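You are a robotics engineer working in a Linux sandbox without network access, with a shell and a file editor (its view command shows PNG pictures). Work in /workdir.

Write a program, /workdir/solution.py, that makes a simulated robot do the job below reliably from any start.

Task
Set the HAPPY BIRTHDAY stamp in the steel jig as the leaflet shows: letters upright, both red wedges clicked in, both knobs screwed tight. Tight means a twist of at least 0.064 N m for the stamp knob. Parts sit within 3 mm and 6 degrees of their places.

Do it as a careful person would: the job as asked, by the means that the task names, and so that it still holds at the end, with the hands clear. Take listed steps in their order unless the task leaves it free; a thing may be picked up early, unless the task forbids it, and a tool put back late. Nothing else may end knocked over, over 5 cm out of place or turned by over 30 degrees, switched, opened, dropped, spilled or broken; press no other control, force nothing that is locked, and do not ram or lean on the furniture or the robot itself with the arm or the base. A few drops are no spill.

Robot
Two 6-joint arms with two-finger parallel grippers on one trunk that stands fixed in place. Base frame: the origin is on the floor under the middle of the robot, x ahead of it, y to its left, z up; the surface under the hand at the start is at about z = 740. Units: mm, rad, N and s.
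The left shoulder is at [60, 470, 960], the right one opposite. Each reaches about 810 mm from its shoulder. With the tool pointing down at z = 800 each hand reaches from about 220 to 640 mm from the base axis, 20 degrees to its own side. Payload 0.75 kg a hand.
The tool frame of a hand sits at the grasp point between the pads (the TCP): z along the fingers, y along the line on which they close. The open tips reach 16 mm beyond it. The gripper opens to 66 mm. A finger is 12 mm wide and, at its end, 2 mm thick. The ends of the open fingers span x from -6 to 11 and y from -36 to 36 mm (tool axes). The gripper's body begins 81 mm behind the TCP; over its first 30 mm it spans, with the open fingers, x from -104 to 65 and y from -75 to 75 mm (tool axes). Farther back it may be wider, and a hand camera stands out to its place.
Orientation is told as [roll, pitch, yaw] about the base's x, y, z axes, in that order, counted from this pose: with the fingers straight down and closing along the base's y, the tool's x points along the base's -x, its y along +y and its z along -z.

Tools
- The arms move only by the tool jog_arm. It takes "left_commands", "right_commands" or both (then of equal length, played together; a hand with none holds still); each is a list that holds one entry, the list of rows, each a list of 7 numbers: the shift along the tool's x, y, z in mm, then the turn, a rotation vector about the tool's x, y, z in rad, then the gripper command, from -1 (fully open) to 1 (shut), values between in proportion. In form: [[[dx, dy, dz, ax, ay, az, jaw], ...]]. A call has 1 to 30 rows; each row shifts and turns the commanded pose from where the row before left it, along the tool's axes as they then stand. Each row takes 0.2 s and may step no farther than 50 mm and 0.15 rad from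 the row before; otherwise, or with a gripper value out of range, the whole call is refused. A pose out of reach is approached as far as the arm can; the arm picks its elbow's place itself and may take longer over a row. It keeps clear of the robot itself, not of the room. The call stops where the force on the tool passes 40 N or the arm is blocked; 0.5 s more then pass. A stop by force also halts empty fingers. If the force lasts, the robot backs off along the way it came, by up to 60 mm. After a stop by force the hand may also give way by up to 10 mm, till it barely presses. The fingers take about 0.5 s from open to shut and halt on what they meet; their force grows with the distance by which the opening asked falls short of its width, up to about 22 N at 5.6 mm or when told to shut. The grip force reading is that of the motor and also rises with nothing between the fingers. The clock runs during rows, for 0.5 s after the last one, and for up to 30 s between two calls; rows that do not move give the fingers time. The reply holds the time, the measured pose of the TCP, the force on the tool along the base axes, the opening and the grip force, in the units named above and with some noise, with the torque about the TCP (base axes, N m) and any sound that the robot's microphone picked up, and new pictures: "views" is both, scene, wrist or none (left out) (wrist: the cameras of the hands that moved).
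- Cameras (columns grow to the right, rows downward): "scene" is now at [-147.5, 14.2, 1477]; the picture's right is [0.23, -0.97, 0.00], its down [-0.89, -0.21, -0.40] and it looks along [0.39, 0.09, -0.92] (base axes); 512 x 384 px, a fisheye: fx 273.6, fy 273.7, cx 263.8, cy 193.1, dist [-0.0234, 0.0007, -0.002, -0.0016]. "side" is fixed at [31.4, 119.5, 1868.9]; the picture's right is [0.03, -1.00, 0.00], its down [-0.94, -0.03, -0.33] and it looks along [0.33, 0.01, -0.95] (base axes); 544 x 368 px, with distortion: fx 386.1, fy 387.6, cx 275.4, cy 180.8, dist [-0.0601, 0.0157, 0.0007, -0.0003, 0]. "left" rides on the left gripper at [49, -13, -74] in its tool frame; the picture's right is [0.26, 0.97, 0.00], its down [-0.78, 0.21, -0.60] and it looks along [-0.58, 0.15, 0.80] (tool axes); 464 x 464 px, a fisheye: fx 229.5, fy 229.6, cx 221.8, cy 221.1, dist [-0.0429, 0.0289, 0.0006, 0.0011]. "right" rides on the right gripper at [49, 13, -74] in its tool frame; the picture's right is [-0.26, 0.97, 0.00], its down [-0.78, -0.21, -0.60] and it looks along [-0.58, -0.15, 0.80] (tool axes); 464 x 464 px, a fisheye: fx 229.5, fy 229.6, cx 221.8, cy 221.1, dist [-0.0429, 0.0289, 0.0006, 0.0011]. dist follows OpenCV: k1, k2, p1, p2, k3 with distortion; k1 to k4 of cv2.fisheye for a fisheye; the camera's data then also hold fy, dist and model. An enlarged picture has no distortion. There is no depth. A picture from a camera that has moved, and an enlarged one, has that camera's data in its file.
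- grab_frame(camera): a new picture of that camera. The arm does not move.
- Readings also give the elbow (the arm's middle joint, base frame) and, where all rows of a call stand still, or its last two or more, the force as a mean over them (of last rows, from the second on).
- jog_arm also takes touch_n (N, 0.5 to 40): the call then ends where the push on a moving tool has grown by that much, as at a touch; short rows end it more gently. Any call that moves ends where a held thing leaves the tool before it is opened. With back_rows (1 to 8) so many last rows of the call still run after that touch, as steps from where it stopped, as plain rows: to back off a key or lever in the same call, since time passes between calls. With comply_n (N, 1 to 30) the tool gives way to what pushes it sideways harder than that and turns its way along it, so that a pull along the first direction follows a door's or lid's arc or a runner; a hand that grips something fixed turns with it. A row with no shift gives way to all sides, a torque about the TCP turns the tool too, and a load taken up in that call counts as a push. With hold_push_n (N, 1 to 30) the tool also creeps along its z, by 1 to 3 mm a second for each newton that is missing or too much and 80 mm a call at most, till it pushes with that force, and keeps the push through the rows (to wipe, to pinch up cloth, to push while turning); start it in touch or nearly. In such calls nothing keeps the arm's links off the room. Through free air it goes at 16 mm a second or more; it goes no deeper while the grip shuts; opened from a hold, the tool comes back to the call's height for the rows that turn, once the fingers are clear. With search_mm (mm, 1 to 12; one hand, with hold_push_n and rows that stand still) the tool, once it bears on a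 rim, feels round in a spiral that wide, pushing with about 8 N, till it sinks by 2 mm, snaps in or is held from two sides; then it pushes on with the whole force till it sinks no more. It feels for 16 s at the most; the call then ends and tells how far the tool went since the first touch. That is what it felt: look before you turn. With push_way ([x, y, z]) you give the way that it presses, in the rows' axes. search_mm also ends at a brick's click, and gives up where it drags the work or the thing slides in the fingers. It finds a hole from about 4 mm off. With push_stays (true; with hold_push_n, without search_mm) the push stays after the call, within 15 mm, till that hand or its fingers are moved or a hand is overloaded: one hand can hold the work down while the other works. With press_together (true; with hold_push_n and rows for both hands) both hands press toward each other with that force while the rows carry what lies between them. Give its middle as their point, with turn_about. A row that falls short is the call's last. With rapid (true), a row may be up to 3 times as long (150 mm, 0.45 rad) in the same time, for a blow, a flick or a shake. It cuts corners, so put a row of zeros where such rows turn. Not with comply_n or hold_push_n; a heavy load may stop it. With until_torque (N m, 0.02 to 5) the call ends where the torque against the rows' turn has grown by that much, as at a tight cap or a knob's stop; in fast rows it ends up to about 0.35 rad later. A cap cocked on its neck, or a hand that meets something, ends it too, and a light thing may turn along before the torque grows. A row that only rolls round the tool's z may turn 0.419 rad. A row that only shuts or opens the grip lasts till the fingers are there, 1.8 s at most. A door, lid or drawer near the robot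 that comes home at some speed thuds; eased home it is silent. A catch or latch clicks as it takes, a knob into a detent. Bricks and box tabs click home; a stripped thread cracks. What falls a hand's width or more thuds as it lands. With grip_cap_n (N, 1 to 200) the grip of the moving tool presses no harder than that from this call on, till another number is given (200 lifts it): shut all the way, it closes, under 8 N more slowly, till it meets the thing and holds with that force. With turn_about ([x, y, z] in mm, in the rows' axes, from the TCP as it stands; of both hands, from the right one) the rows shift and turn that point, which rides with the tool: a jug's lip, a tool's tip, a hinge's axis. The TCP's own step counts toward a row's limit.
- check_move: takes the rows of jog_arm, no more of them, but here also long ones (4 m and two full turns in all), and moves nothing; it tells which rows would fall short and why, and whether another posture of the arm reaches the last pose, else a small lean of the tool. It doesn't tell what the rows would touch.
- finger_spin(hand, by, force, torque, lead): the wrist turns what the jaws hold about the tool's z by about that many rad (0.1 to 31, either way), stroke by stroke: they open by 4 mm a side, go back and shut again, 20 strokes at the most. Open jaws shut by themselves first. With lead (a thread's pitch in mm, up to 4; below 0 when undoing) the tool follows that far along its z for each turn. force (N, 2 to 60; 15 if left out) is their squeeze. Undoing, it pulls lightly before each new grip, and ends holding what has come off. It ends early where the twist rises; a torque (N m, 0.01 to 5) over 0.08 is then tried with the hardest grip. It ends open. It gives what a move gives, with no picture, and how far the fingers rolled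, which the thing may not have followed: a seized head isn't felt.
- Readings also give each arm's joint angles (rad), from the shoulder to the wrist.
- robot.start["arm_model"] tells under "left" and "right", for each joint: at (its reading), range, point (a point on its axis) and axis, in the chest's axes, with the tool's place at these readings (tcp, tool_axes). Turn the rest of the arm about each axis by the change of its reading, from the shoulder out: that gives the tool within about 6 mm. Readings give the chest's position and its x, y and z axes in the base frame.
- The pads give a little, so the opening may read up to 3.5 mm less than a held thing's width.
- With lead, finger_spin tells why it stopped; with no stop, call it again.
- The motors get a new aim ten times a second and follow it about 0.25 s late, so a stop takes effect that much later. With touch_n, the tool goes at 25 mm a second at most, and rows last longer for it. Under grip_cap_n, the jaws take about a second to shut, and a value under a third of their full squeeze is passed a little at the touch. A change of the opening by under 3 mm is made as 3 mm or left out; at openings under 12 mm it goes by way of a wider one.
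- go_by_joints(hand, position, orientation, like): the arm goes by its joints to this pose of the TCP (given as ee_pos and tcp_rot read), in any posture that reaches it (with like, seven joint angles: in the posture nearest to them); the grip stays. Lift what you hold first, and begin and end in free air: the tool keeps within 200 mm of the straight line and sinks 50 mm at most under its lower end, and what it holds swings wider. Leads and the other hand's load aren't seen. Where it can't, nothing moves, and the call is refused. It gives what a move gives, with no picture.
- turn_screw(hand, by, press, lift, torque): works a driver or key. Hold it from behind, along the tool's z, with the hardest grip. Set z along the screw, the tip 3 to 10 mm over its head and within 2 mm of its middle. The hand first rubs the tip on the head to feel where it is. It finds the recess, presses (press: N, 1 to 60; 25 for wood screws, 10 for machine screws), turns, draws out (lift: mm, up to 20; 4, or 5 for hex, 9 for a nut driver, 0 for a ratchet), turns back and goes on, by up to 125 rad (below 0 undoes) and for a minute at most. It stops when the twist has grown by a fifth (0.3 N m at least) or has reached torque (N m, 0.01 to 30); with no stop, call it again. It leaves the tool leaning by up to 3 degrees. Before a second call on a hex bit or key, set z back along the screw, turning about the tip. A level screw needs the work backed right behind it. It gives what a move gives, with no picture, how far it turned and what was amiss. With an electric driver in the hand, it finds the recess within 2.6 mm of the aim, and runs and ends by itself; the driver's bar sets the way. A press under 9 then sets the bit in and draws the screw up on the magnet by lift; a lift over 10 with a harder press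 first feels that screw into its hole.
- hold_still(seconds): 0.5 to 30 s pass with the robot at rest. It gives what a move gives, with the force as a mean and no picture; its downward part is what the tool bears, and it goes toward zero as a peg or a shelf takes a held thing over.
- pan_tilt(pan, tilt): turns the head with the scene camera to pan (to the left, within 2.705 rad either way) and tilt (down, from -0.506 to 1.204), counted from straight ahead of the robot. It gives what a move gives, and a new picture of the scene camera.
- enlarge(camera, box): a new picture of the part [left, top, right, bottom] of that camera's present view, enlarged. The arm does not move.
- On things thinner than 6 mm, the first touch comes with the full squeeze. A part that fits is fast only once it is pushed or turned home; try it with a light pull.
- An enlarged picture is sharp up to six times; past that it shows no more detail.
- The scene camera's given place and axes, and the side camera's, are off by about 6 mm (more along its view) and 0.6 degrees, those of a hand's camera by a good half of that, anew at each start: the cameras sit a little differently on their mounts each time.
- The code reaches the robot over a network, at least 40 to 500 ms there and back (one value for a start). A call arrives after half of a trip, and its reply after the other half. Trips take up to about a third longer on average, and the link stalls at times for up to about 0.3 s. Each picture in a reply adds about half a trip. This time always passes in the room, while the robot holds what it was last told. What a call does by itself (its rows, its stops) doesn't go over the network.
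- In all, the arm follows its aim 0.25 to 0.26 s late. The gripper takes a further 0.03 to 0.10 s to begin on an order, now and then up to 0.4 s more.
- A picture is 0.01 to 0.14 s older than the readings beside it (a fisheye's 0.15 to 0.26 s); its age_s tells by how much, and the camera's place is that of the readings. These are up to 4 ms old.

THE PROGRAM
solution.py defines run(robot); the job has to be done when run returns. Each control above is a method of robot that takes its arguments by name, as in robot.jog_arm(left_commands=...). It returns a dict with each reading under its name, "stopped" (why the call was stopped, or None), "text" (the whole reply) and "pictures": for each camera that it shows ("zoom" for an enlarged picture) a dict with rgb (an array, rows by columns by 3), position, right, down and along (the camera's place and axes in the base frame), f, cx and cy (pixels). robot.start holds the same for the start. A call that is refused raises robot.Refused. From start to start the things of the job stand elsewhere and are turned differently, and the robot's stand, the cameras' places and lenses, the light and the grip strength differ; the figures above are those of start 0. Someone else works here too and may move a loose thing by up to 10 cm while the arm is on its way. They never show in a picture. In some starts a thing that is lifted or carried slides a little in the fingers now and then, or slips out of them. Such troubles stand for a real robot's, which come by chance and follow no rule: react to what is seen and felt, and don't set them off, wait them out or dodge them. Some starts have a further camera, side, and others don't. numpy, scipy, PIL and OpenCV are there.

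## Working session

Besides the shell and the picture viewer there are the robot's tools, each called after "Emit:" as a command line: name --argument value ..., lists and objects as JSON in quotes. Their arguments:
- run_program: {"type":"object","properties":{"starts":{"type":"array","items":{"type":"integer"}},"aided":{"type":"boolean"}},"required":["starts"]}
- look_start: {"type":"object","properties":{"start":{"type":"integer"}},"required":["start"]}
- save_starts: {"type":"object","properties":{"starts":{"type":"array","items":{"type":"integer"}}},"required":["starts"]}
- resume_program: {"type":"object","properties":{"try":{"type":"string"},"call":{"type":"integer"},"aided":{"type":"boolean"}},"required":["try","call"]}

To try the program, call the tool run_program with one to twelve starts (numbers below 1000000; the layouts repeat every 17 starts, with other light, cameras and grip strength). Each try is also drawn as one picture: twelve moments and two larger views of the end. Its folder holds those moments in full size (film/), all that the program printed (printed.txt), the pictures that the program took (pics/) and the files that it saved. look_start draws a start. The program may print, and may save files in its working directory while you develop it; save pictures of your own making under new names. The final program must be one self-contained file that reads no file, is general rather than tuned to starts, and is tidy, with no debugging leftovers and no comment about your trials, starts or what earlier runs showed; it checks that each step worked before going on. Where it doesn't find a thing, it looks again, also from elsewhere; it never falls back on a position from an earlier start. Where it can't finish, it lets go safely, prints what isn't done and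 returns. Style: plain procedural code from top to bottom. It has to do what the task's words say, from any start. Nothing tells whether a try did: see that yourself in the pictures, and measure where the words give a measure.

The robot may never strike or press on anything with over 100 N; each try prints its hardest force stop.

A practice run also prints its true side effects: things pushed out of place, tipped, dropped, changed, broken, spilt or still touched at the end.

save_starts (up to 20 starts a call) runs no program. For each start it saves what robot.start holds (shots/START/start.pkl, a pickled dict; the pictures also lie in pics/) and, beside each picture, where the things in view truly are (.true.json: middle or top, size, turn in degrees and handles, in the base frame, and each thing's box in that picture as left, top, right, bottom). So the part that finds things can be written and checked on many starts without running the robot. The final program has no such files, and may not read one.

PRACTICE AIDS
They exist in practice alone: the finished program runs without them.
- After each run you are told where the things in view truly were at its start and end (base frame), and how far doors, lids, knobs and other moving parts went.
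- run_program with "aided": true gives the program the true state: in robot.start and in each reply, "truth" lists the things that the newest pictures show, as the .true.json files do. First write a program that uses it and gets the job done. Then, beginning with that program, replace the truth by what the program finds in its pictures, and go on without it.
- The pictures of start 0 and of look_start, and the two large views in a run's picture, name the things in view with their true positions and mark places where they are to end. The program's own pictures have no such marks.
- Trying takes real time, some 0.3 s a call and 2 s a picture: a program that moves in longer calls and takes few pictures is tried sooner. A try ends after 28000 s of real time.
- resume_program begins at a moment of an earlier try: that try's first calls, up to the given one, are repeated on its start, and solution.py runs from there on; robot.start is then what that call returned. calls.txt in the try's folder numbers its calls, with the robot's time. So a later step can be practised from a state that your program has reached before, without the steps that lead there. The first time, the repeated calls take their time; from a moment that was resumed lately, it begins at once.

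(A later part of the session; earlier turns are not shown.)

```bash
cd /workdir && cat src/pb_search.py src/pc_steps.py src/pz_main.py
```

```text
# ---------------------------------------------------------------- keeping track of the parts

ROWS = {SLOT_MIDDLE: FLOWER + 'HAPPY' + FLOWER, -SLOT_MIDDLE: 'BIRTHDAY'}
PARTS = Counter([('stamp', sign) for row in ROWS.values() for sign in row]
                + [(name, None) for name in ('frame', 'wedge', 'wedge', 'knob', 'knob')])


def loose(cell):
    return [thing for thing in cell.things if not thing.set and thing.kind not in (JIG, LEAFLET)]


def lacking(cell):
    """The names of the parts, and of the spare stamps, that are not accounted for."""
    wanted = PARTS + Counter(('stamp', sign) for sign in cell.homes)
    found = Counter((thing.kind.name, thing.sign) for thing in cell.things if not thing.doubtful)
    return {name for name, _ in wanted - found}


def near_jig(cell, thing, margin):
    """Whether a part comes within a margin of the jig, seen from above."""
    corners = carry(inv(cell.jig.pose) @ thing.pose, thing.kind.shape.corners)
    return thing.kind is not FRAME and (np.abs(corners[:, :2]) < (127 + margin, 53 + margin)).all(1).any()


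def look_again(cell):
    """Survey the table with the head camera, keeping what the hands have found out about parts that lie as before."""
    earlier = loose(cell)
    known = [thing for thing in cell.things if thing not in earlier]
    found = survey(head_view(cell), cell.bounds, known)
    cell.things = known + found
    cell.jig = next((thing for thing in cell.things if thing.kind is JIG), None)
    if cell.jig is None:
        raise Trouble('the jig is not found')
    for thing in loose(cell):
        thing.doubtful = near_jig(cell, thing, 0) or thing.kind in STAMPS and not (thing.sign and upright(thing))
    for old in earlier:
        same = [thing for thing in found if thing.kind.name == old.kind.name and apart(old, thing) < old.kind.radius / 2]
        for thing in same[:1]:
            thing.doubtful |= old.doubtful
            if old.examined:
                vars(thing).update(vars(old))
        if not same and old.doubtful and near_jig(cell, old, 0):
            cell.things.append(old)


def scan(cell, spot):
    """The unknown things that a hand's camera shows round a spot on the table."""
    view = look_at(cell, spot, Z, 170, 150)
    for arm, side in itertools.product([arm for arm in cell.arms if not arm.parked], (-1, 1)):
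        fingers = silhouette(view, finger_solids(side), arm.tool @ rigid(side * arm.width / 2 * Y))
        view.rgb = np.where(cv2.dilate(fingers, np.ones((15, 15), np.uint8))[..., None], 255, view.rgb)
    found = survey(view, np.clip([spot[:2] - 150, spot[:2] + 150], *cell.bounds), cell.things)
    for thing in found:
        thing.doubtful = True
    return found


def pose_in(cell, views, thing):
    """The kind and pose of a part, however it lies, that best fit some views, and the share of its edges found."""
    middle, screens = middle_of(thing), screens_near(cell, thing)
    if thing.kind is not FRAME:
        places, scores = middle + level_grid(*[np.arange(-24, 25, 3)] * 2, 0).reshape(-1, 1, 3), 0
        places = places + np.multiply.outer(np.arange(-15, 37, 3), Z)
        for view in views:
            free = colours_in(view)['red' if thing.kind is WEDGE else 'wood']
            for other in cell.things:
                if other is not thing and not other.doubtful and other.kind not in (JIG, FRAME, LEAFLET):
                    claim(view, free, other)
            blur = 10 * view.focal[0] / norm(middle - origin(view.pose))
            scores = scores + sample(cv2.GaussianBlur(free.astype(np.float32), (0, 0), blur), project(view, places))
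        middle = places.reshape(-1, 3)[(scores - norm(places - middle, axis=2) / 300).argmax()]
    turns = rigid(middle, GUESSES[:200, 3:] * (0.08 if thing.kind is FRAME else 1.4)) @ rigid(-origin(thing.pose))
    trials = [(kind, turn @ thing.pose @ rigid(-kind.shape.middle), 0)
              for kind in (STAMPS if thing.kind in STAMPS else [thing.kind]) for turn in turns]
    for spread, keep in ((4, 20), (3, 6), (1.5, 1)):
        spread = np.repeat([spread, spread * 60 / thing.kind.radius], 3)
        trials = [(kind, *fit(views, kind.shape, pose, spread, None, screens)) for kind, pose, _ in trials]
        trials = sorted(trials, key=lambda trial: -trial[2])[:keep]
    return trials[0]


def read_stamp(cell, stamp, views):
    """Read a stamp that may have its top at either end. Unread, it is taken to have its top at the lower end."""
    stamp.sign, stamp.lead = None, 0.0
    for closer in (False, False, True, True):
        way = stamp.pose[:3, 2]
        if closer and way[2] > -0.5:
            views = [look_at(cell, carry(stamp.pose, STAMP_HEIGHT * Z), way + 0.7 * Z, 70, 35)]
        if any([identify(view, stamp, 2, 90) for view in views]):
            return
        stamp.pose = end_for_end(stamp)
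    if stamp.pose[2, 2] > 0:
        stamp.pose = end_for_end(stamp)


def examine(cell, thing):
    """Look closely at a part from two sides, and strike it off if it is not there. A stamp on its face is turned up."""
    for _ in range(3):
        side = cell.random.uniform(0, 2 * np.pi)
        views = [look_at(cell, middle_of(thing), carry(about(Z, side + turn), (0.55, 0, 1)), 50 + thing.kind.radius,
                         thing.kind.radius + 30) for turn in (0, np.pi)]
        thing.kind, thing.pose, share = pose_in(cell, views, thing)
        twice = any(apart(thing, other) < 8 for other in cell.things if other is not thing and not other.doubtful
                    and other.kind.name == thing.kind.name)
        if share < 0.5 or twice:
            return cell.things.remove(thing)
        thing.doubtful, thing.examined = False, True
        if thing.kind in STAMPS:
            read_stamp(cell, thing, views)
        if thing.sign or thing.kind not in STAMPS:
            return
        thing.doubtful = True
        put_down(cell, *bring(cell, [thing]))


def take_stock(cell):
    """Account for all parts: by the head camera, then by the hands' cameras. What has fallen on the jig is taken off."""
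    look_again(cell)
    spots = [origin(cell.jig.pose), *level_grid((330, 600), range(-480, 500, 240), TABLE).reshape(-1, 3)]
    while lacking(cell):
        unsure = [thing for thing in loose(cell) if thing.kind.name in lacking(cell) and not thing.examined
                  and (thing.doubtful or not spots)]
        if unsure:
            examine(cell, min(unsure, key=lambda thing: thing.lead))
        elif spots:
            cell.things += scan(cell, spots.pop(0))
        else:
            break
    cell.things = [thing for thing in cell.things if not (thing.doubtful and near_jig(cell, thing, 0))]
    for thing in loose(cell):
        if thing.sign and ('stamp', thing.sign) not in PARTS and upright(thing):
            cell.homes.setdefault(thing.sign, thing.pose)
        if near_jig(cell, thing, -1):
            put_down(cell, *bring(cell, [thing]))
    cell.unsure = False


def find(cell, name, sign=None):
    """The loose parts of this name and sign."""
    if cell.unsure:
        take_stock(cell)
    parts = [thing for thing in loose(cell) if (thing.kind.name, thing.sign) == (name, sign) and not thing.doubtful]
    if not parts:
        raise Trouble(f'no {name} {sign} is found' if sign else f'no {name} is found')
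    return parts


# ---------------------------------------------------------------- the leaflet's steps

SLOT_SLACK = 7.5
THREAD_TOP, PITCH, STROKE_STEP, FIRM_TWIST = 23.0, 1.0, 0.1, 0.085
KNOB_SPREAD = (1, 1, 2, 1.5, 1.5, 0.1)


def fetch_hemmed_in(cell):
    """Move out those parts that the hands could no longer get at once the jig is filled."""
    for name, sign in PARTS:
        for thing in find(cell, name, sign):
            boxes = obstacles(cell, *[other for other in loose(cell) if other.sign not in cell.homes])
            boxes += boxes_of([thing_of(FINISHED, raised(cell.jig.pose, JIG_HEIGHT))])
            if thing.kind is not FRAME and pick_costs(cell, thing, boxes)[0].min() > 6:
                put_down(cell, *bring(cell, [thing]))


def sits_at(pose, place, slack, degrees=5.0):
    """Whether a pose is within a slack along each axis, and within some degrees, of a place."""
    error = inv(place) @ pose
    return (np.abs(origin(error)) < slack).all() and norm(turn_of(error)) < degrees * DEG


def set_frame(cell):
    """Lower the frame between the jig's stops, feeling for the way in if it lands on one of them."""
    arm, goal = bring(cell, find(cell, 'frame'), raised(cell.jig.pose, JIG_HEIGHT))
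    frame = arm.load
    travel(cell, arm, raised(goal @ inv(arm.hold), 45))
    check_load(cell, arm)
    check_room(cell, arm, goal)
    tool = goal @ inv(arm.hold)
    for radius in 3 * (0, 2, 4):
        if radius == 0:
            glide(cell, arm, raised(tool, 25), raised(tool, 16), touching=True)
            settle(cell, arm, raised(tool, 12), 1.0)
            glide(cell, arm, raised(tool, 3), stride=2.5)
        feel_round(cell, arm, raised(tool, max(-miss(arm, tool)[2] - 7, -1)), radius)
        check_load(cell, arm)
        say('  LOWER', radius, origin(inv(goal) @ frame.pose), turn_of(inv(goal) @ frame.pose) / DEG)
        if sits_at(frame.pose, goal, (6, 6, 2), 1.5):
            break
    let_go(cell, arm)
    if not measure(cell, arm, view_on(cell, arm, frame), frame, (2, 2, 2, 1, 1, 1)):
        raise doubt(frame, 'is not seen on the jig')
    if not sits_at(frame.pose, goal, (5, 5, 3), 1.6):
        frame.examined = True
        raise Trouble('the frame does not sit in the jig')
    frame.set = True
    cell.frame, cell.seat = frame, rigid((*origin(frame.pose)[:2], goal[2, 3]), heading(frame.pose) * Z)


def see_frame(cell, arm, view):
    cell.frame.pose = cell.seat
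    if not measure(cell, arm, view, cell.frame, (1.5, 1.5, 1.5, 0.3, 0.3, 0.4)):
        raise Trouble('the frame is not seen in the jig')


def see_both(cell, arm):
    """Measure the load and the frame in one picture."""
    view = hand_view(cell, arm, around(carry(arm.load.pose, 8 * Z), 48))
    check_load(cell, arm, view)
    see_frame(cell, arm, view)


def see_in_frame(cell, arm, thing, place, slack, spread=(2, 1, 2, 1, 2, 2)):
    """Make sure that a part sits at a place in the frame's axes. Returns its pose in these."""
    view = hand_view(cell, arm, around(carry(cell.seat @ place, thing.kind.shape.middle), 48))
    see_frame(cell, arm, view)
    thing.pose = cell.frame.pose @ place
    seen = measure(cell, arm, view, thing, spread, cell.frame.pose) and not misread(view, thing)
    say('  IN FRAME', origin(inv(cell.frame.pose) @ thing.pose) - origin(place), turn_of(inv(cell.frame.pose @ place) @ thing.pose) / DEG)
    if seen and sits_at(thing.pose, cell.frame.pose @ place, slack):
        return inv(cell.frame.pose) @ thing.pose
    thing.pose = cell.frame.pose @ place
    if thing.set and cell.failures < 2:
        raise Trouble(f'the {thing.kind.name} is not seen in its place')
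    raise doubt(thing, 'does not sit in its place')


def slot_costs(kind, height, least, best, most):
    """Further costs for the grasps that put a part into a slot.

    The right hand does it, closing across the slot and leaning in from the arrows' end.
    """
    lean = np.arctan2(-kind.grasps[:, 0, 2], -kind.grasps[:, 2, 2]) / DEG
    fine = ((np.abs(kind.grasps[:, 1, 1]) > 0.9) & (np.abs(carry(kind.grasps, FINGERTIP)[:, 2] - height) < 1)
            & (lean > least) & (lean < most) & ((kind.grasps[:, 0, 0] > 0) | (kind is WEDGE)))
    return [np.full(len(lean), np.inf), np.where(fine, ((lean - best) / 25) ** 2, np.inf)]


def enter_slot(cell, arm, place, tilt):
    """Put the load into a slot at a place in the frame's axes. Returns the tool's pose for that place.

    The load goes in tilted, its low edge first. That edge slides to the slot's wall, and then the load is righted.
    """
    def tool_for(height, shift=0.0, angle=0.0):
        edge = rigid(origin(place) - 10 * Y)
        tilted = edge @ rigid((0, shift, height), angle * X) @ inv(edge)
        return cell.frame.pose @ tilted @ place @ inv(arm.hold)

    travel(cell, arm, tool_for(48))
    for _ in range(3):
        for height in (10, 5):
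            see_both(cell, arm)
            check_room(cell, arm, cell.frame.pose @ place)
            settle(cell, arm, tool_for(FRAME_HEIGHT + height, 1.8, tilt), 1.8, origin(arm.hold))
        glide(cell, arm, tool_for(FRAME_HEIGHT - 4.5, 1.8, tilt), tool_for(FRAME_HEIGHT - 5.5, -2.5, tilt),
              tool_for(FRAME_HEIGHT - 9, -1), stride=2.5)
        if miss(arm, tool_for(FRAME_HEIGHT - 4), origin(arm.hold))[2] > 0:
            glide(cell, arm, tool_for(0), stride=4, touching=True)
            if miss(arm, tool_for(5.5), origin(arm.hold))[2] > 0:
                return tool_for(0)
        glide(cell, arm, tool_for(FRAME_HEIGHT + 14), touching=True)
    raise Trouble(f'the {arm.load.kind.name} does not go into its slot')


def hover_over(cell, thing):
    """Take an open hand, pointing down as nearly as it can, over a part in the frame. Returns its arm and pose."""
    tools = rigid(carry(thing.pose, 68 * Z)) @ slants() @ rigid(-FINGERTIP)
    return go_to_best(cell, tools, 6 * np.arccos(-tools[:, 2, 2]))


def set_stamp(cell, y, number):
    """Put a row's next stamp in at the slot's free end, and slide the row along to make room for what follows."""
    row, lengths = cell.rows[y], [24 if sign == FLOWER else 16 for sign in ROWS[y]] + [0]
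    slide = lengths[number + 1] + SLOT_SLACK
    ends = SLOT_END - SLOT_SLACK - slide - np.cumsum(lengths[number::-1])[::-1]
    places = [rigid((end + length / 2, y, 0)) for end, length in zip(ends, lengths)]
    if number < len(row) and row[number].set:
        arm, _ = hover_over(cell, row[number])
    else:
        stamps = find(cell, 'stamp', ROWS[y][number])
        costs = slot_costs(stamps[0].kind, 23, 14, 24, 46)
        arm, goal = bring(cell, stamps, cell.seat @ rigid(slide * X) @ places[-1], costs)
        stamp, tool = arm.load, enter_slot(cell, arm, inv(cell.seat) @ goal, 6 * DEG)
        way = -cell.frame.pose[:3, 0]
        tool = rigid(slide * way) @ tool
        glide(cell, arm, rigid(way) @ tool, stride=4, touching=True)
        short = way @ miss(arm, tool, origin(arm.hold))
        if short > 1:
            glide(cell, arm, rigid(min(short + 1.5, 7) * way) @ tool, stride=4, touching=True)
        let_go(cell, arm, 3.5)
        stamp.set, row[number:] = True, [stamp]
        for other, place in zip(row, places):
            other.pose = cell.seat @ place
    see_in_frame(cell, arm, row[number], places[-1], (6, 3, 4.5))


def set_wedge(cell, y):
    """Put a wedge in at a row's end, and press it down with the shut fingers till it clicks."""
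    if not (y in cell.wedges and cell.wedges[y][0].set):
        wedges = find(cell, 'wedge')
        arm, goal = bring(cell, wedges, cell.seat @ rigid((SLOT_END - SLOT_SLACK, y, 0)), slot_costs(WEDGE, 28, 20, 45, 60))
        wedge, place, cell.clicks = arm.load, inv(cell.seat) @ goal, 0
        enter_slot(cell, arm, place, 12 * DEG)
        wedge.set, wedge.pose, cell.wedges[y] = True, goal, (wedge, raised(place, 1))
        let_go(cell, arm, 3.5)
    wedge, place = cell.wedges[y]
    if cell.clicks:
        return
    arm, tool = hover_over(cell, wedge)
    see_in_frame(cell, arm, wedge, place, (3.5, 2.5, 6))
    tool = rigid(carry(wedge.pose, 39.5 * Z) - carry(tool, FINGERTIP)) @ tool
    set_jaws(cell, arm, 0.0)
    glide(cell, arm, raised(tool, 25), raised(tool, 10))
    settle(cell, arm, raised(tool, 4), 1.5)
    reply = glide(cell, arm, raised(tool, -1))
    for force in range(5, 31, 4):
        if cell.clicks or norm(reply[arm.name + '_ft_force']) > 31:
            break
        reply = follow(cell, arm, np.tile(joints_for(arm, arm.goal), (3, 1)), push=force)
        say('PRESS', force, miss(arm, tool), reply[arm.name + '_ft_force'], turn_of(tool @ inv(arm.tool)) / DEG)
    ease(cell, arm)
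    glide(cell, arm, raised(tool, 30), touching=True)
    set_jaws(cell, arm, WIDE_OPEN)
    if not cell.clicks:
        raise Trouble('the wedge has not clicked')


def mount_knob(cell, x):
    """Stand a knob on a stud."""
    knobs = find(cell, 'knob')
    by_head = np.where(KNOB.widths < 30, 0, np.inf)
    arm, goal = bring(cell, knobs, cell.seat @ rigid((x, 0, THREAD_TOP)), [by_head, by_head])
    knob, place = arm.load, inv(cell.seat) @ raised(goal, -THREAD_TOP)

    def tool_for(height):
        return cell.frame.pose @ raised(place, height) @ inv(arm.hold)

    def is_on():
        return miss(arm, tool_for(STUD_TOP - 2.5), origin(arm.hold))[2] > 0

    travel(cell, arm, tool_for(55))
    for _ in range(4):
        for height in (8, 3):
            see_both(cell, arm)
            check_room(cell, arm, goal)
            settle(cell, arm, tool_for(STUD_TOP + height), 1.2, origin(arm.hold))
        glide(cell, arm, tool_for(THREAD_TOP - 2), stride=2.5)
        for radius in (1.2, 2.2):
            if not is_on():
                feel_round(cell, arm, tool_for(THREAD_TOP - 2), radius)
        if is_on():
            let_go(cell, arm)
            see_in_frame(cell, arm, knob, raised(place, THREAD_TOP), 3.0, KNOB_SPREAD)
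            knob.set, knob.twists, cell.knobs[x] = True, [], knob
            return
        glide(cell, arm, tool_for(STUD_TOP + 12), touching=True)
    raise Trouble('the knob does not go onto its stud')


def stroke_at(cell, knob, stud):
    """The arm that can best turn a knob on a stud, and its tool's poses along a clockwise stroke, in the stud's axes."""
    choices, boxes = [], obstacles(cell, knob)
    for arm, lean in itertools.product(cell.arms, range(-40, 41, 5)):
        grasps = about(Z, -STROKE_STEP * np.arange(130)) @ rigid(33 * Z, lean * DEG * Y) @ DOWN @ rigid(-FINGERTIP)
        low, high = (joints_for(arm, raised(stud, height) @ grasps) for height in (FRAME_HEIGHT, THREAD_TOP + 28))
        fine = (strain(low) < 0.65) & (strain(high) < 0.95)
        fine[fine] = arm_clearance(arm, low[fine], 44, boxes, 6) > 5
        runs, count = ndimage.label(fine[:-1] & fine[1:] & (np.abs(np.diff(low, axis=0)).max(1) < 0.3))
        for steps in (np.flatnonzero(runs == run + 1) for run in range(count)):
            spare = max(len(steps) - 30, 0) // 2
            steps = steps[spare:spare + 30]
            if len(steps) > 7:
                choices.append((abs(lean) / 12 + 20 / (len(steps) - 3) + strain(low[steps]).max(), arm, grasps[steps]))
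    if not choices:
        raise Trouble('no hand can turn the knob')
    return min(choices, key=lambda choice: choice[0])[1:]


def turn_once(cell, arm, path):
    """Grip a knob, turn it along a path till its twist rises, let go and turn back.

    Returns the turn and the twist that the wrist bore at its end.
    """
    def twist_in(reply):
        return arm.tool[:3, 2] @ reply[arm.name + '_moment']

    def reached():
        return norm(path - arm.joints, axis=1).argmin()

    settle(cell, arm, tool_at(arm, path[0]), 2.2)
    set_jaws(cell, arm, 0.0)
    if not 23 < arm.width < 31:
        raise Trouble('the fingers have not got the knob')
    reply = follow(cell, arm, path[:-4], push=4, until_torque=0.1)
    if reply['stopped']:
        reply = follow(cell, arm, np.vstack([arm.joints, path[reached() + 1:][:3]]), push=4)
    twist = -twist_in(reply)
    if twist > 0.12:
        say('  twist', twist)
        twist = min(twist, -twist_in(follow(cell, arm, np.vstack([arm.joints, path[reached() + 1:][:1]]), push=4)))
    steps = reached()
    ease(cell, arm)
    set_jaws(cell, arm, 44)
    follow(cell, arm, np.vstack([joints_for(arm, arm.goal), path[steps::-1]]))
    return steps * STROKE_STEP, twist


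def set_knob(cell, x):
    """Put a knob on a stud, and turn it stroke by stroke till it is down and has twice taken a firm twist.

    The twist is counted from that of the first strokes, which is the friction of wrist and thread.
    """
    if not (x in cell.knobs and cell.knobs[x].set):
        mount_knob(cell, x)
    knob, stud = cell.knobs[x], cell.seat @ rigid(x * X)
    arm, stroke = stroke_at(cell, knob, stud)
    say('STROKE', arm.name, len(stroke), np.arccos(min(1, -stroke[0, 2, 2])) / DEG)
    arm.opening = WIDE_OPEN
    travel(cell, arm, raised(stud, THREAD_TOP + 28) @ stroke[0])
    arm.opening = 44
    height, turned, twists = (inv(stud) @ knob.pose)[2, 3], 0.0, knob.twists
    while turned < 9 * 2 * np.pi and len(twists) < 150:
        height = see_in_frame(cell, arm, knob, rigid((x, 0, height)), 4.0, KNOB_SPREAD)[2, 3]
        say('  height %.2f turned %.1f twist %.2f' % (height, turned, (twists or [0])[-1]))
        if height < FRAME_HEIGHT + 2.4 and twists and np.median(twists[-3:]) > np.median(twists[:12]) + FIRM_TWIST:
            return let_go(cell, arm)
        sunk = np.arange(len(stroke)) * STROKE_STEP * PITCH / (2 * np.pi)
        turn, twist = turn_once(cell, arm, joints_for(arm, raised(cell.frame.pose @ rigid((x, 0, height)) @ stroke, -sunk)))
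        turned += turn
        twists.append(twist)
    raise Trouble('the knob does not get tight')


# ---------------------------------------------------------------- the job

def restore_spares(cell):
    """Put back a spare stamp that the hands have moved, or that a falling part has toppled or spun round."""
    take_stock(cell)
    for stamp in loose(cell):
        home = cell.homes.get(stamp.sign)
        if home is not None and not sits_at(stamp.pose, home, 25, 22):
            if stamp.sign in cell.shifted or not upright(stamp) or sits_at(stamp.pose, home, 25, 180):
                put_down(cell, *bring(cell, [stamp], home))


def check_rows(cell):
    """Read the finished rows once more with the head camera."""
    view = head_view(cell)
    for stamp in itertools.chain(*cell.rows.values()):
        say('final', stamp.sign, likeness(view, stamp.pose, [stamp.sign], 4).max())
        if likeness(view, stamp.pose, [stamp.sign], 4).max() < 0.6:
            raise Trouble(f'the stamp {stamp.sign} is not seen in its place')


def attempt(cell, step, *arguments):
    """Try a step till it has worked, starting over with free hands and a new look after each trouble."""
    for cell.failures in range(8):
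        try:
            if cell.failures:
                free_hands(cell)
            step(cell, *arguments)
            return True
        except (Trouble, cell.robot.Refused, ValueError, IndexError) as trouble:
            say('TROUBLE', trouble, '' if isinstance(trouble, Trouble) else traceback.format_exc())
            cell.trouble, cell.unsure = str(trouble), True
    return False


def withdraw(cell):
    free_hands(cell)
    park(cell, *cell.arms)


def run(robot):
    cell = Record(robot=robot, arms=[arm_of(robot.start, name) for name in SIDES], head_error=np.eye(4),
                  bounds=((200, -640), (900, 700)), things=[], unsure=True, homes={}, shifted=set(),
                  jig=None, frame=None, seat=None, rows={y: [] for y in ROWS}, wedges={}, knobs={}, clicks=0,
                  random=np.random.default_rng(0), failures=0, trouble=None)
    steps = [('calibrating', calibrate), ('getting the parts within reach', fetch_hemmed_in),
             ('putting the frame into the jig', set_frame)]
    steps += [(f'setting {sign} in {row}', set_stamp, y, k) for y, row in ROWS.items() for k, sign in enumerate(row)]
    steps += [(f'clicking the wedge in after {row}', set_wedge, y) for y, row in ROWS.items()]
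    steps += [(f'screwing the {name} knob tight', set_knob, -side * STUD_X) for name, side in SIDES.items()]
    steps += [('leaving the spare stamps as they were', restore_spares), ('checking the rows', check_rows)]
    while steps and attempt(cell, *steps[0][1:]):
        steps.pop(0)
    if steps:
        print(f'Stopped because {cell.trouble}. Not done: ' + '; '.join(step[0] for step in steps))
    if not attempt(cell, withdraw):
        print(f'The hands are not clear because {cell.trouble}.')
```

```bash
cd /workdir && cat dev/hook.py dev/hook2.py dev/build.sh dev/lib.py dev/ed.py dev/res.sh dev/pl.sh; ls runs | tail -20; df -h /workdir | tail -1
```

```text
# ======== development hook
import pickle, time, traceback, copy
np.set_printoptions(suppress=True, linewidth=220, precision=2)
DEV = Record(step=0, log=[], calls=0, t=0.0, moves=[], cell=None, truth=None, n=0, t0=time.time())
class _Spy:
    def __init__(s, robot): s.r = robot; s.start = robot.start; s.Refused = robot.Refused
    def __getattr__(s, name):
        f = getattr(s.r, name)
        def g(**kw):
            DEV.calls += 1
            r = f(**kw)
            DEV.t = r.get('time_s', DEV.t)
            if r.get('truth'): DEV.truth = r['truth']
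            if name not in ('enlarge', 'grab_frame'): DEV.log.append((DEV.calls, name, kw, {k: v for k, v in r.items() if k not in ('pictures', 'text', 'truth')}))
            odd = [l for l in r['text'].split('\n') if not l.startswith(('stops so far', 'time_s', 'left_', 'right_', 'chest', 'head pan', 'left joints', 'right joints'))]
            if name not in ('enlarge', 'grab_frame', 'pan_tilt') and (odd or r['stopped']): say('REPLY', name, {k: v for k, v in kw.items() if 'commands' not in k}, r['stopped'], odd)
            return r
        return g
def say(*a):
    with open('say.txt', 'a') as f: print(f'[{DEV.calls} {DEV.t:.0f}s]', *a, file=f)
def _wrap(name, after=None, before=None):
    f = globals().get(name)
    if f is None: return
    def g(*a, **k):
        b = before(*a, **k) if before else None
        r = f(*a, **k)
        if after: after(r, b, *a, **k)
        return r
    globals()[name] = g
def _keep(name, x):
    with open(name, 'wb') as f: _P(f).dump(x)
def _state(cell):
    return {k: v for k, v in vars(cell).items() if k != 'robot'}
def _adjust_before(cell, head, shots, fingers, stamps, reach):
    if reach == 50: _keep('cal.pkl', (_state(cell), head, shots, fingers, stamps, DEV.truth0))
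_wrap('adjust', lambda r, b, cell, *a: say('adjust', a[-1], r, *[(arm.offsets / DEG, origin(inv(arm.nominal_mount) @ arm.mount), turn_of(inv(arm.nominal_mount) @ arm.mount) / DEG) for arm in cell.arms]) if a[-1] == 4 else None, _adjust_before)
_wrap('follow', lambda r, b, cell, arm, path, *a, **k: DEV.moves.append((arm.name, DEV.calls, *b, path[-1].copy(), arm.joints.copy(), arm.lean.copy(), len(path), bool(k), bool(arm.load))), lambda cell, arm, path, *a, **k: (arm.joints.copy(), arm.lean.copy()))
def _surveyed(r, b, view, *a):
    things = r
    say('survey', {k: sum(t.kind.name == k for t in things) for k in ('leaflet', 'jig', 'frame', 'wedge', 'knob')}, ''.join(sorted((t.sign or '?') + ('' if upright(t) else '_') for t in things if t.kind.name == 'stamp')), [(t.kind.name, t.sign, middle_of(t).round()) for t in things if t.kind in STAMPS and not (t.sign and upright(t))])
    if DEV.truth:
        c = np.array([middle_of(t)[:2] for t in things])
        e = np.array([c[norm(c - t['centre'][:2], axis=1).argmin()] - t['centre'][:2] for t in DEV.truth if 'centre' in t])
        say('  vs truth', np.median(e, 0), np.sort(norm(e, axis=1))[-4:])
    _draw(view, [(t.kind.shape, t.pose) for t in things], [], 'survey')
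_wrap('survey', _surveyed)
def _draw(view, items, screens, tag):
    im = (255 * (view.rgb[..., ::-1] / 255.) ** 0.75).astype(np.uint8).copy()
    for k, (shape, pose) in enumerate(items):
        for u in project(view, carry(pose, shape.points[edges_in_view(view, shape, pose, list(screens))])):
            cv2.circle(im, tuple(np.round(u * 16).astype(int)), 18, (0, 255, 255), -1, cv2.LINE_AA, 4)
    DEV.n += 1
    cv2.imwrite(f'v{DEV.calls:04d}_{DEV.n:03d}_{tag}.jpg', im, [cv2.IMWRITE_JPEG_QUALITY, 88])
_wrap('head_view', before=lambda cell: setattr(DEV, 'cell', cell))
import io, base64, zlib
_KINDS = dict(L=LETTER_STAMP, F=FLOWER_STAMP, FRAME=FRAME, WEDGE=WEDGE, KNOB=KNOB, JIG=JIG, LEAFLET=LEAFLET)
_KINDS['Record'] = Record
class _P(pickle.Pickler):
    def persistent_id(s, o): return next((k for k, v in _KINDS.items() if v is o), None)
    def reducer_override(s, o): return (Record, (), vars(o)) if isinstance(o, Record) else NotImplemented
class _U(pickle.Unpickler):
    def persistent_load(s, k): return _KINDS[k]
    def find_class(s, m, n): return Record if n == 'SimpleNamespace' else super().find_class(m, n)
def _dump(cell):
    for arm in cell.arms: arm.lens.rgb = np.zeros(arm.lens.rgb.shape, np.uint8)
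    b = io.BytesIO(); _P(b).dump((DEV.step, DEV.calls, _state(cell))); return zlib.compress(b.getvalue())
RESUME = None #RESUME
if RESUME:
    RESUME = _U(io.BytesIO(zlib.decompress(base64.b64decode(RESUME)))).load()
    arm_of = lambda *a: None
_attempt = attempt
def attempt(cell, step, *a):
    DEV.step += 1
    if RESUME:
        if DEV.step < RESUME[0]: return True
        if DEV.step == RESUME[0]:
            vars(cell).update(RESUME[2]); DEV.calls = RESUME[1]; DEV.cell = cell
            for arm in cell.arms: vars(arm).setdefault('push', 0.0)
            if 'experiment' in globals():
                experiment(cell); raise SystemError('experiment over')
    open('ck%04d_%02d.bin' % (DEV.calls, DEV.step), 'wb').write(_dump(cell))
    say('STEP', DEV.step, step.__name__, *a)
    return _attempt(cell, step, *a)
exec(open('/workdir/dev/hook2.py').read())
_run = run
def run(robot):
    DEV.truth0 = robot.start.get('truth')
    try:
        _run(_Spy(robot))
    except Exception:
        traceback.print_exc(file=__import__('sys').stdout)
    finally:
        say('end; real %.0f s' % (time.time() - DEV.t0))
        _keep('moves.pkl', DEV.moves); _keep('log.pkl', DEV.log)
        if DEV.cell:
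            DEV.step += 1; open('ck%04d_%02d.bin' % (DEV.calls, DEV.step), 'wb').write(_dump(DEV.cell))
_fit = fit
def fit(views, shape, pose, spread, axes=None, screens=()):
    r = _fit(views, shape, pose, spread, axes, screens)
    DEV.fit = (views, shape, pose, spread, axes, screens, r)
    return r
def _measured(ok, b, cell, arm, view, thing, spread, axes=None):
    _, shape, pose, _, _, screens, (p, share) = DEV.fit
    A = np.eye(3) if axes is None else axes[:3, :3]
    tag = thing.kind.name + (thing.sign or '').replace('*', 'f') + ('H' if thing is arm.load else '')
    say('  fit', arm.name[0], tag, 'share %.2f' % share, (carry(p, shape.middle) - carry(pose, shape.middle)) @ A, turn_of(p @ inv(pose)) @ A / DEG, 'z %.1f w %.1f' % (p[2, 3] - TABLE, arm.width))
    _draw(view, [(shape, p)], screens, tag)
    _keep(f'f{DEV.calls:04d}_{DEV.n:03d}.pkl', (cv2.imencode('.png', view.rgb)[1], {k: v for k, v in vars(view).items() if k != 'rgb'}, thing.kind.name, thing.sign, pose, spread, axes, screens, p, share))
_wrap('measure', _measured)
def _planned(m, b, cell, thing, *a):
    say('PLAN', thing.kind.name, thing.sign, origin(thing.pose)[:2].round(), m and (m.arm.name, 'tilt %.0f' % (np.arccos(-(thing.pose @ m.approach)[2, 2]) / DEG), m.width, round(float(m.gap), 1), bool(m.last), origin(m.target)[:2].round(), round(float(m.cost), 1)))
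_wrap('plan_move', _planned)
_wrap('settle', lambda r, b, cell, arm, tool, tol, point=FINGERTIP: say('    settle', DEV.calls - b, miss(arm, tool, point), turn_of(tool @ inv(arm.tool)) / DEG) if DEV.calls - b > 3 else None, lambda *a: DEV.calls)
_wrap('glide', lambda r, b, cell, arm, *tools, **k: say('    glide', len(tools), 'miss', miss(arm, tools[-1], origin(arm.hold)), turn_of(tools[-1] @ inv(arm.tool)) / DEG, r[arm.name + '_ft_force']) if arm.load and (len(tools) > 2 or k.get('touching')) else None)
def _posed(r, b, cell, views, thing):
    say('  POSE', r[0].name, 'share %.2f' % r[2], carry(r[1], r[0].shape.middle), 'was', middle_of(thing), 'axes z', r[1][2, :3], 'cpu %.0f' % (time.process_time() - b))
    for view in views: _draw(view, [(r[0].shape, r[1])], screens_near(cell, thing), 'pose')
    _keep(f'e{DEV.calls:04d}.pkl', (_state(cell), views, thing, r))
_wrap('pose_in', _posed, lambda *a: time.process_time())
_wrap('read_stamp', lambda r, b, cell, stamp, views: say('  READ', stamp.sign, '%.2f' % stamp.lead, stamp.pose[2, :3]))
_wrap('put_aside', before=lambda cell, arm: say('  ASIDE', arm.load.kind.name))
_wrap('make_room', before=lambda cell, thing: say('  MAKE ROOM', thing.kind.name, thing.sign))
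#!/bin/bash
# usage: build.sh [checkpoint.bin [experiment.py]]
cd /workdir
python3 - "$@" <<'P'
import glob,sys,base64
s=''.join(open(f).read() for f in sorted(glob.glob('src/p*.py')))
h=open('dev/hook.py').read().replace("exec(open('/workdir/dev/hook2.py').read())",open('dev/hook2.py').read())
if len(sys.argv)>1: h=h.replace("RESUME = None #RESUME","RESUME = %r"%base64.b64encode(open(sys.argv[1],'rb').read()))
if len(sys.argv)>2: h+=open(sys.argv[2]).read()
open('solution.py','w').write(s+h)
compile(s+h,'solution.py','exec')
P
import sys, glob, pickle, time
sys.path.insert(0, '/workdir/dev')
for _f in sorted(glob.glob('/workdir/src/p*.py')): exec(compile(open(_f).read(), _f, 'exec'))
from mont import mont
np.set_printoptions(suppress=True, linewidth=200, precision=2)
def overlay(view, items, screens=(), gamma=0.7, scale=1.0):
    im = cv2.resize((255*(view.rgb[..., ::-1]/255.)**gamma).astype(np.uint8), None, fx=scale, fy=scale, interpolation=cv2.INTER_CUBIC)
    for shape, pose, col in items:
        for u in project(view, carry(pose, shape.points[edges_in_view(view, shape, pose, list(screens))])):
            cv2.circle(im, tuple(np.round(((u + .5)*scale - .5)*16).astype(int)), 13, col, -1, cv2.LINE_AA, 4)
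    return im
def survey_log(s):
    return pickle.load(open(glob.glob(f'/workdir/runs/00[89]_start{s}/log.pkl')[0], 'rb'))
import io, zlib
def say(*a): print(*a)
_KINDS = dict(L=LETTER_STAMP, F=FLOWER_STAMP, FRAME=FRAME, WEDGE=WEDGE, KNOB=KNOB, JIG=JIG, LEAFLET=LEAFLET, Record=Record)
class _U(pickle.Unpickler):
    def persistent_load(s, k): return _KINDS[k]
    def find_class(s, m, n): return Record if n == 'SimpleNamespace' else super().find_class(m, n)
def load(f):
    b = open(f, 'rb').read()
    return _U(io.BytesIO(zlib.decompress(b) if f.endswith('.bin') else b)).load()
def cell_at(f): return Record(**load(f)[2])
def sub(f,a,b):
    import glob
    f=glob.glob('/workdir/src/'+f+'*.py')[0] if '/' not in f else f
    s=open(f).read(); assert s.count(a)==1,(f,a,s.count(a)); open(f,'w').write(s.replace(a,b))
#!/bin/bash
for r in "$@"; do echo "== $(basename $r) snaps $(grep -c snap $r/say.txt) lower $(grep -c LOWER $r/say.txt) knobs $(grep -B1 -E "STEP 2[23]" $r/say.txt | grep -E "height" | sed 's/.*height//; s/turned //; s/twist //' | tr '\n' '|') $(cat $r/printed.txt | head -3 | cut -c1-200)"; grep -E "TROUBLE|POSE|ASIDE|MAKE ROOM|Traceback|Error|REPLY" $r/say.txt | grep -vE "torque grew|heard: snap'\]" | cut -c1-170 | head -${N:-12}; done
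#!/bin/bash
awk -v lo=$2 -v hi=$3 '{split($1,a,"["); n=a[2]+0; if (n>=lo && n<=hi) print}' $(ls runs/$1*/say.txt 2>/dev/null || ls runs/$1*/printed.txt) | cut -c1-${W:-190}
029_start139
029_start140
029_start141
029_start142
029_start143
029_start144
030_start135
031_start140
032_start145
032_start146
032_start147
032_start148
032_start149
032_start150
032_start151
032_start152
032_start153
032_start154
032_start155
032_start156
/dev/vda        252G   14G   68G  17% /
```

```bash
cd /workdir && cat dev/t_moved.py; python3 dev/t_moved.py 2>&1 | tail -40; W=170 dev/pl.sh 032_start149 755 800 | head -60
```

```text
import re,glob,sys,numpy as np,os
for run in sorted(sum([glob.glob(a) for a in sys.argv[1:]],[])):
    f=run+'/say.txt' if os.path.exists(run+'/say.txt') else run+'/printed.txt'
    L=open(f).read().split('\n'); n=0
    for k,l in enumerate(L):
        if 'TROUBLE' in l and 'not as it was seen' in l and n<2:
            n+=1
            def plans(ls): return [m.groups() for m in (re.search(r'PLAN (\w+) (\S+) \[\s*(\S+)\s+(\S+)\]',x) for x in ls) if m]
            j=k
            while 'PLAN' not in L[j]: j-=1
            i=j
            while 'PLAN' in L[i-1]: i-=1
            a=plans(L[i:j+1]); j=k
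            while j<len(L)-1 and 'PLAN' not in L[j]: j+=1
            i=j
            while i<len(L)-1 and 'PLAN' in L[i+1]: i+=1
            b=plans(L[j:i+1])
            print(run[5:],l.split()[0],re.search(r'share \S+',L[k-1]).group(),a[0][:2],[x[2:] for x in a],'->',[x[2:] for x in b])
[759 1654s] PRESS 5 [0.9  0.26 0.97] [-3.6, -3.4, 10.8] [-0.31  0.02  0.35]
[760 1655s] REPLY jog_arm {} None ['heard: snap']
[760 1655s] PRESS 9 [1.23 0.02 1.87] [7.3, 7.6, 15.6] [-0.51 -0.14  0.47]
[763 1661s] STEP 20 set_wedge -21.0
[763 1661s] PLAN wedge None [575. -42.] ('right', 'tilt 30', np.float64(37.6), 6.6, False, array([ 310., -120.]), 15.0)
[765 1669s]   fit r wedge share 0.01 [0.6  0.23 0.01] [-0.    0.   -0.02] z 6.6 w 65.9
[765 1669s]   fit r wedge share 0.01 [ 0.4  -0.23  0.03] [ 0.    0.   -1.73] z 6.6 w 65.9
[765 1669s] TROUBLE the wedge is not as it was seen 
[775 1688s] survey {'leaflet': 0, 'jig': 0, 'frame': 0, 'wedge': 1, 'knob': 2} EKL []
[775 1688s] PLAN wedge None [640. -24.] None
[775 1688s]   MAKE ROOM wedge None
[775 1688s] TROUBLE the wedge cannot be reached 
[782 1688s] survey {'leaflet': 0, 'jig': 0, 'frame': 0, 'wedge': 1, 'knob': 2} EKL []
[793 1750s]   POSE wedge share 0.86 [634.56  -6.3  746.91] was [634.33  -5.4  746.55] axes z [ 1.   -0.   -0.02] cpu 21
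[793 1750s] PLAN wedge None [641. -25.] None
[793 1750s]   MAKE ROOM wedge None
[793 1750s] TROUBLE the wedge cannot be reached 
```

```bash
cd /workdir && python3 dev/t_moved.py 'runs/02[0-9]*' 'runs/032*' | cut -c1-200; ls runs/032_start149 | grep -v '^[vf]' | tr '\n' ' '; ls runs/032_start149/v*survey* | tail -3; ls runs/032_start149/v*pose* | tail
```

```text
025_start101 [331 share 0.00 ('stamp', '*') [('584.', '56.')] -> [('578.', '140.')]
025_start102 [147 share 0.02 ('stamp', '*') [('314.', '-166.'), ('555.', '86.')] -> [('308.', '-75.'), ('555.', '85.')]
025_start104 [308 share 0.01 ('stamp', '*') [('547.', '402.')] -> [('569.', '336.')]
026_start105 [563 share 0.84 ('stamp', 'H') [('389.', '13.')] -> [('391.', '14.')]
027_start116 [743 share 0.00 ('knob', 'None') [('406.', '143.'), ('524.', '265.')] -> [('440.', '293.'), ('524.', '265.')]
027_start117 [599 share 0.46 ('stamp', 'H') [('386.', '63.')] -> [('378.', '66.')]
027_start117 [1094 share 0.02 ('knob', 'None') [('588.', '246.')] -> [('700.', '290.')]
028_start121 [313 share 0.02 ('stamp', '*') [('547.', '401.')] -> [('577.', '330.')]
028_start121 [323 share 0.50 ('stamp', '*') [('577.', '330.')] -> [('573.', '327.')]
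028_start129 [342 share 0.01 ('stamp', '*') [('310.', '-21.')] -> [('312.', '-109.')]
028_start132 [974 share 0.02 ('knob', 'None') [('455.', '232.')] -> [('401.', '242.')]
029_start133 [414 share 0.92 ('stamp', 'I') [('302.', '-24.')] -> [('300.', '-23.')]
029_start135 [408 share 0.01 ('stamp', '*') [('317.', '-24.')] -> [('273.', '-76.')]
029_start136 [768 share 0.02 ('wedge', 'None') [('408.', '-390.')] -> [('440.', '-446.')]
029_start141 [805 share 0.19 ('wedge', 'None') [('251.', '-161.')] -> [('266.', '-178.')]
032_start147 [839 share 0.00 ('knob', 'None') [('286.', '275.'), ('429.', '121.')] -> [('286.', '275.'), ('345.', '102.')]
032_start149 [765 share 0.01 ('wedge', 'None') [('575.', '-42.')] -> [('640.', '-24.')]
032_start150 [428 share 0.98 ('stamp', 'I') [('302.', '-24.')] -> [('302.', '-23.')]
032_start151 [85 share 0.05 ('knob', 'None') [('546.', '-63.')] -> [('369.', '70.')]
032_start153 [986 share 0.21 ('knob', 'None') [('285.', '4.')] -> [('278.', '-1.')]
032_start155 [461 share 0.15 ('stamp', 'I') [('305.', '-57.')] -> [('309.', '-66.')]
cal.pkl calls.txt ck0000_01.bin ck0068_02.bin ck0075_03.bin ck0102_04.bin ck0151_05.bin ck0175_06.bin ck0197_07.bin ck0241_08.bin ck0289_09.bin ck0336_10.bin ck0390_11.bin ck0417_12.bin ck0461_13.bin ck0507_14.bin ck0552_15.bin ck0601_16.bin ck0647_17.bin ck0677_18.bin ck0723_19.bin ck0763_20.bin ck0892_21.bin ck0895_22.bin e0793.pkl e0814.pkl e0835.pkl e0855.pkl e0874.pkl e0892.pkl log.pkl moves.pkl pics printed.txt say.txt solution.py runs/032_start149/v0845_198_survey.jpg
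runs/032_start149/v0864_201_survey.jpg
runs/032_start149/v0883_204_survey.jpg
runs/032_start149/v0814_193_pose.jpg
runs/032_start149/v0814_194_pose.jpg
runs/032_start149/v0835_196_pose.jpg
runs/032_start149/v0835_197_pose.jpg
runs/032_start149/v0855_199_pose.jpg
runs/032_start149/v0855_200_pose.jpg
runs/032_start149/v0874_202_pose.jpg
runs/032_start149/v0874_203_pose.jpg
runs/032_start149/v0892_205_pose.jpg
runs/032_start149/v0892_206_pose.jpg
```

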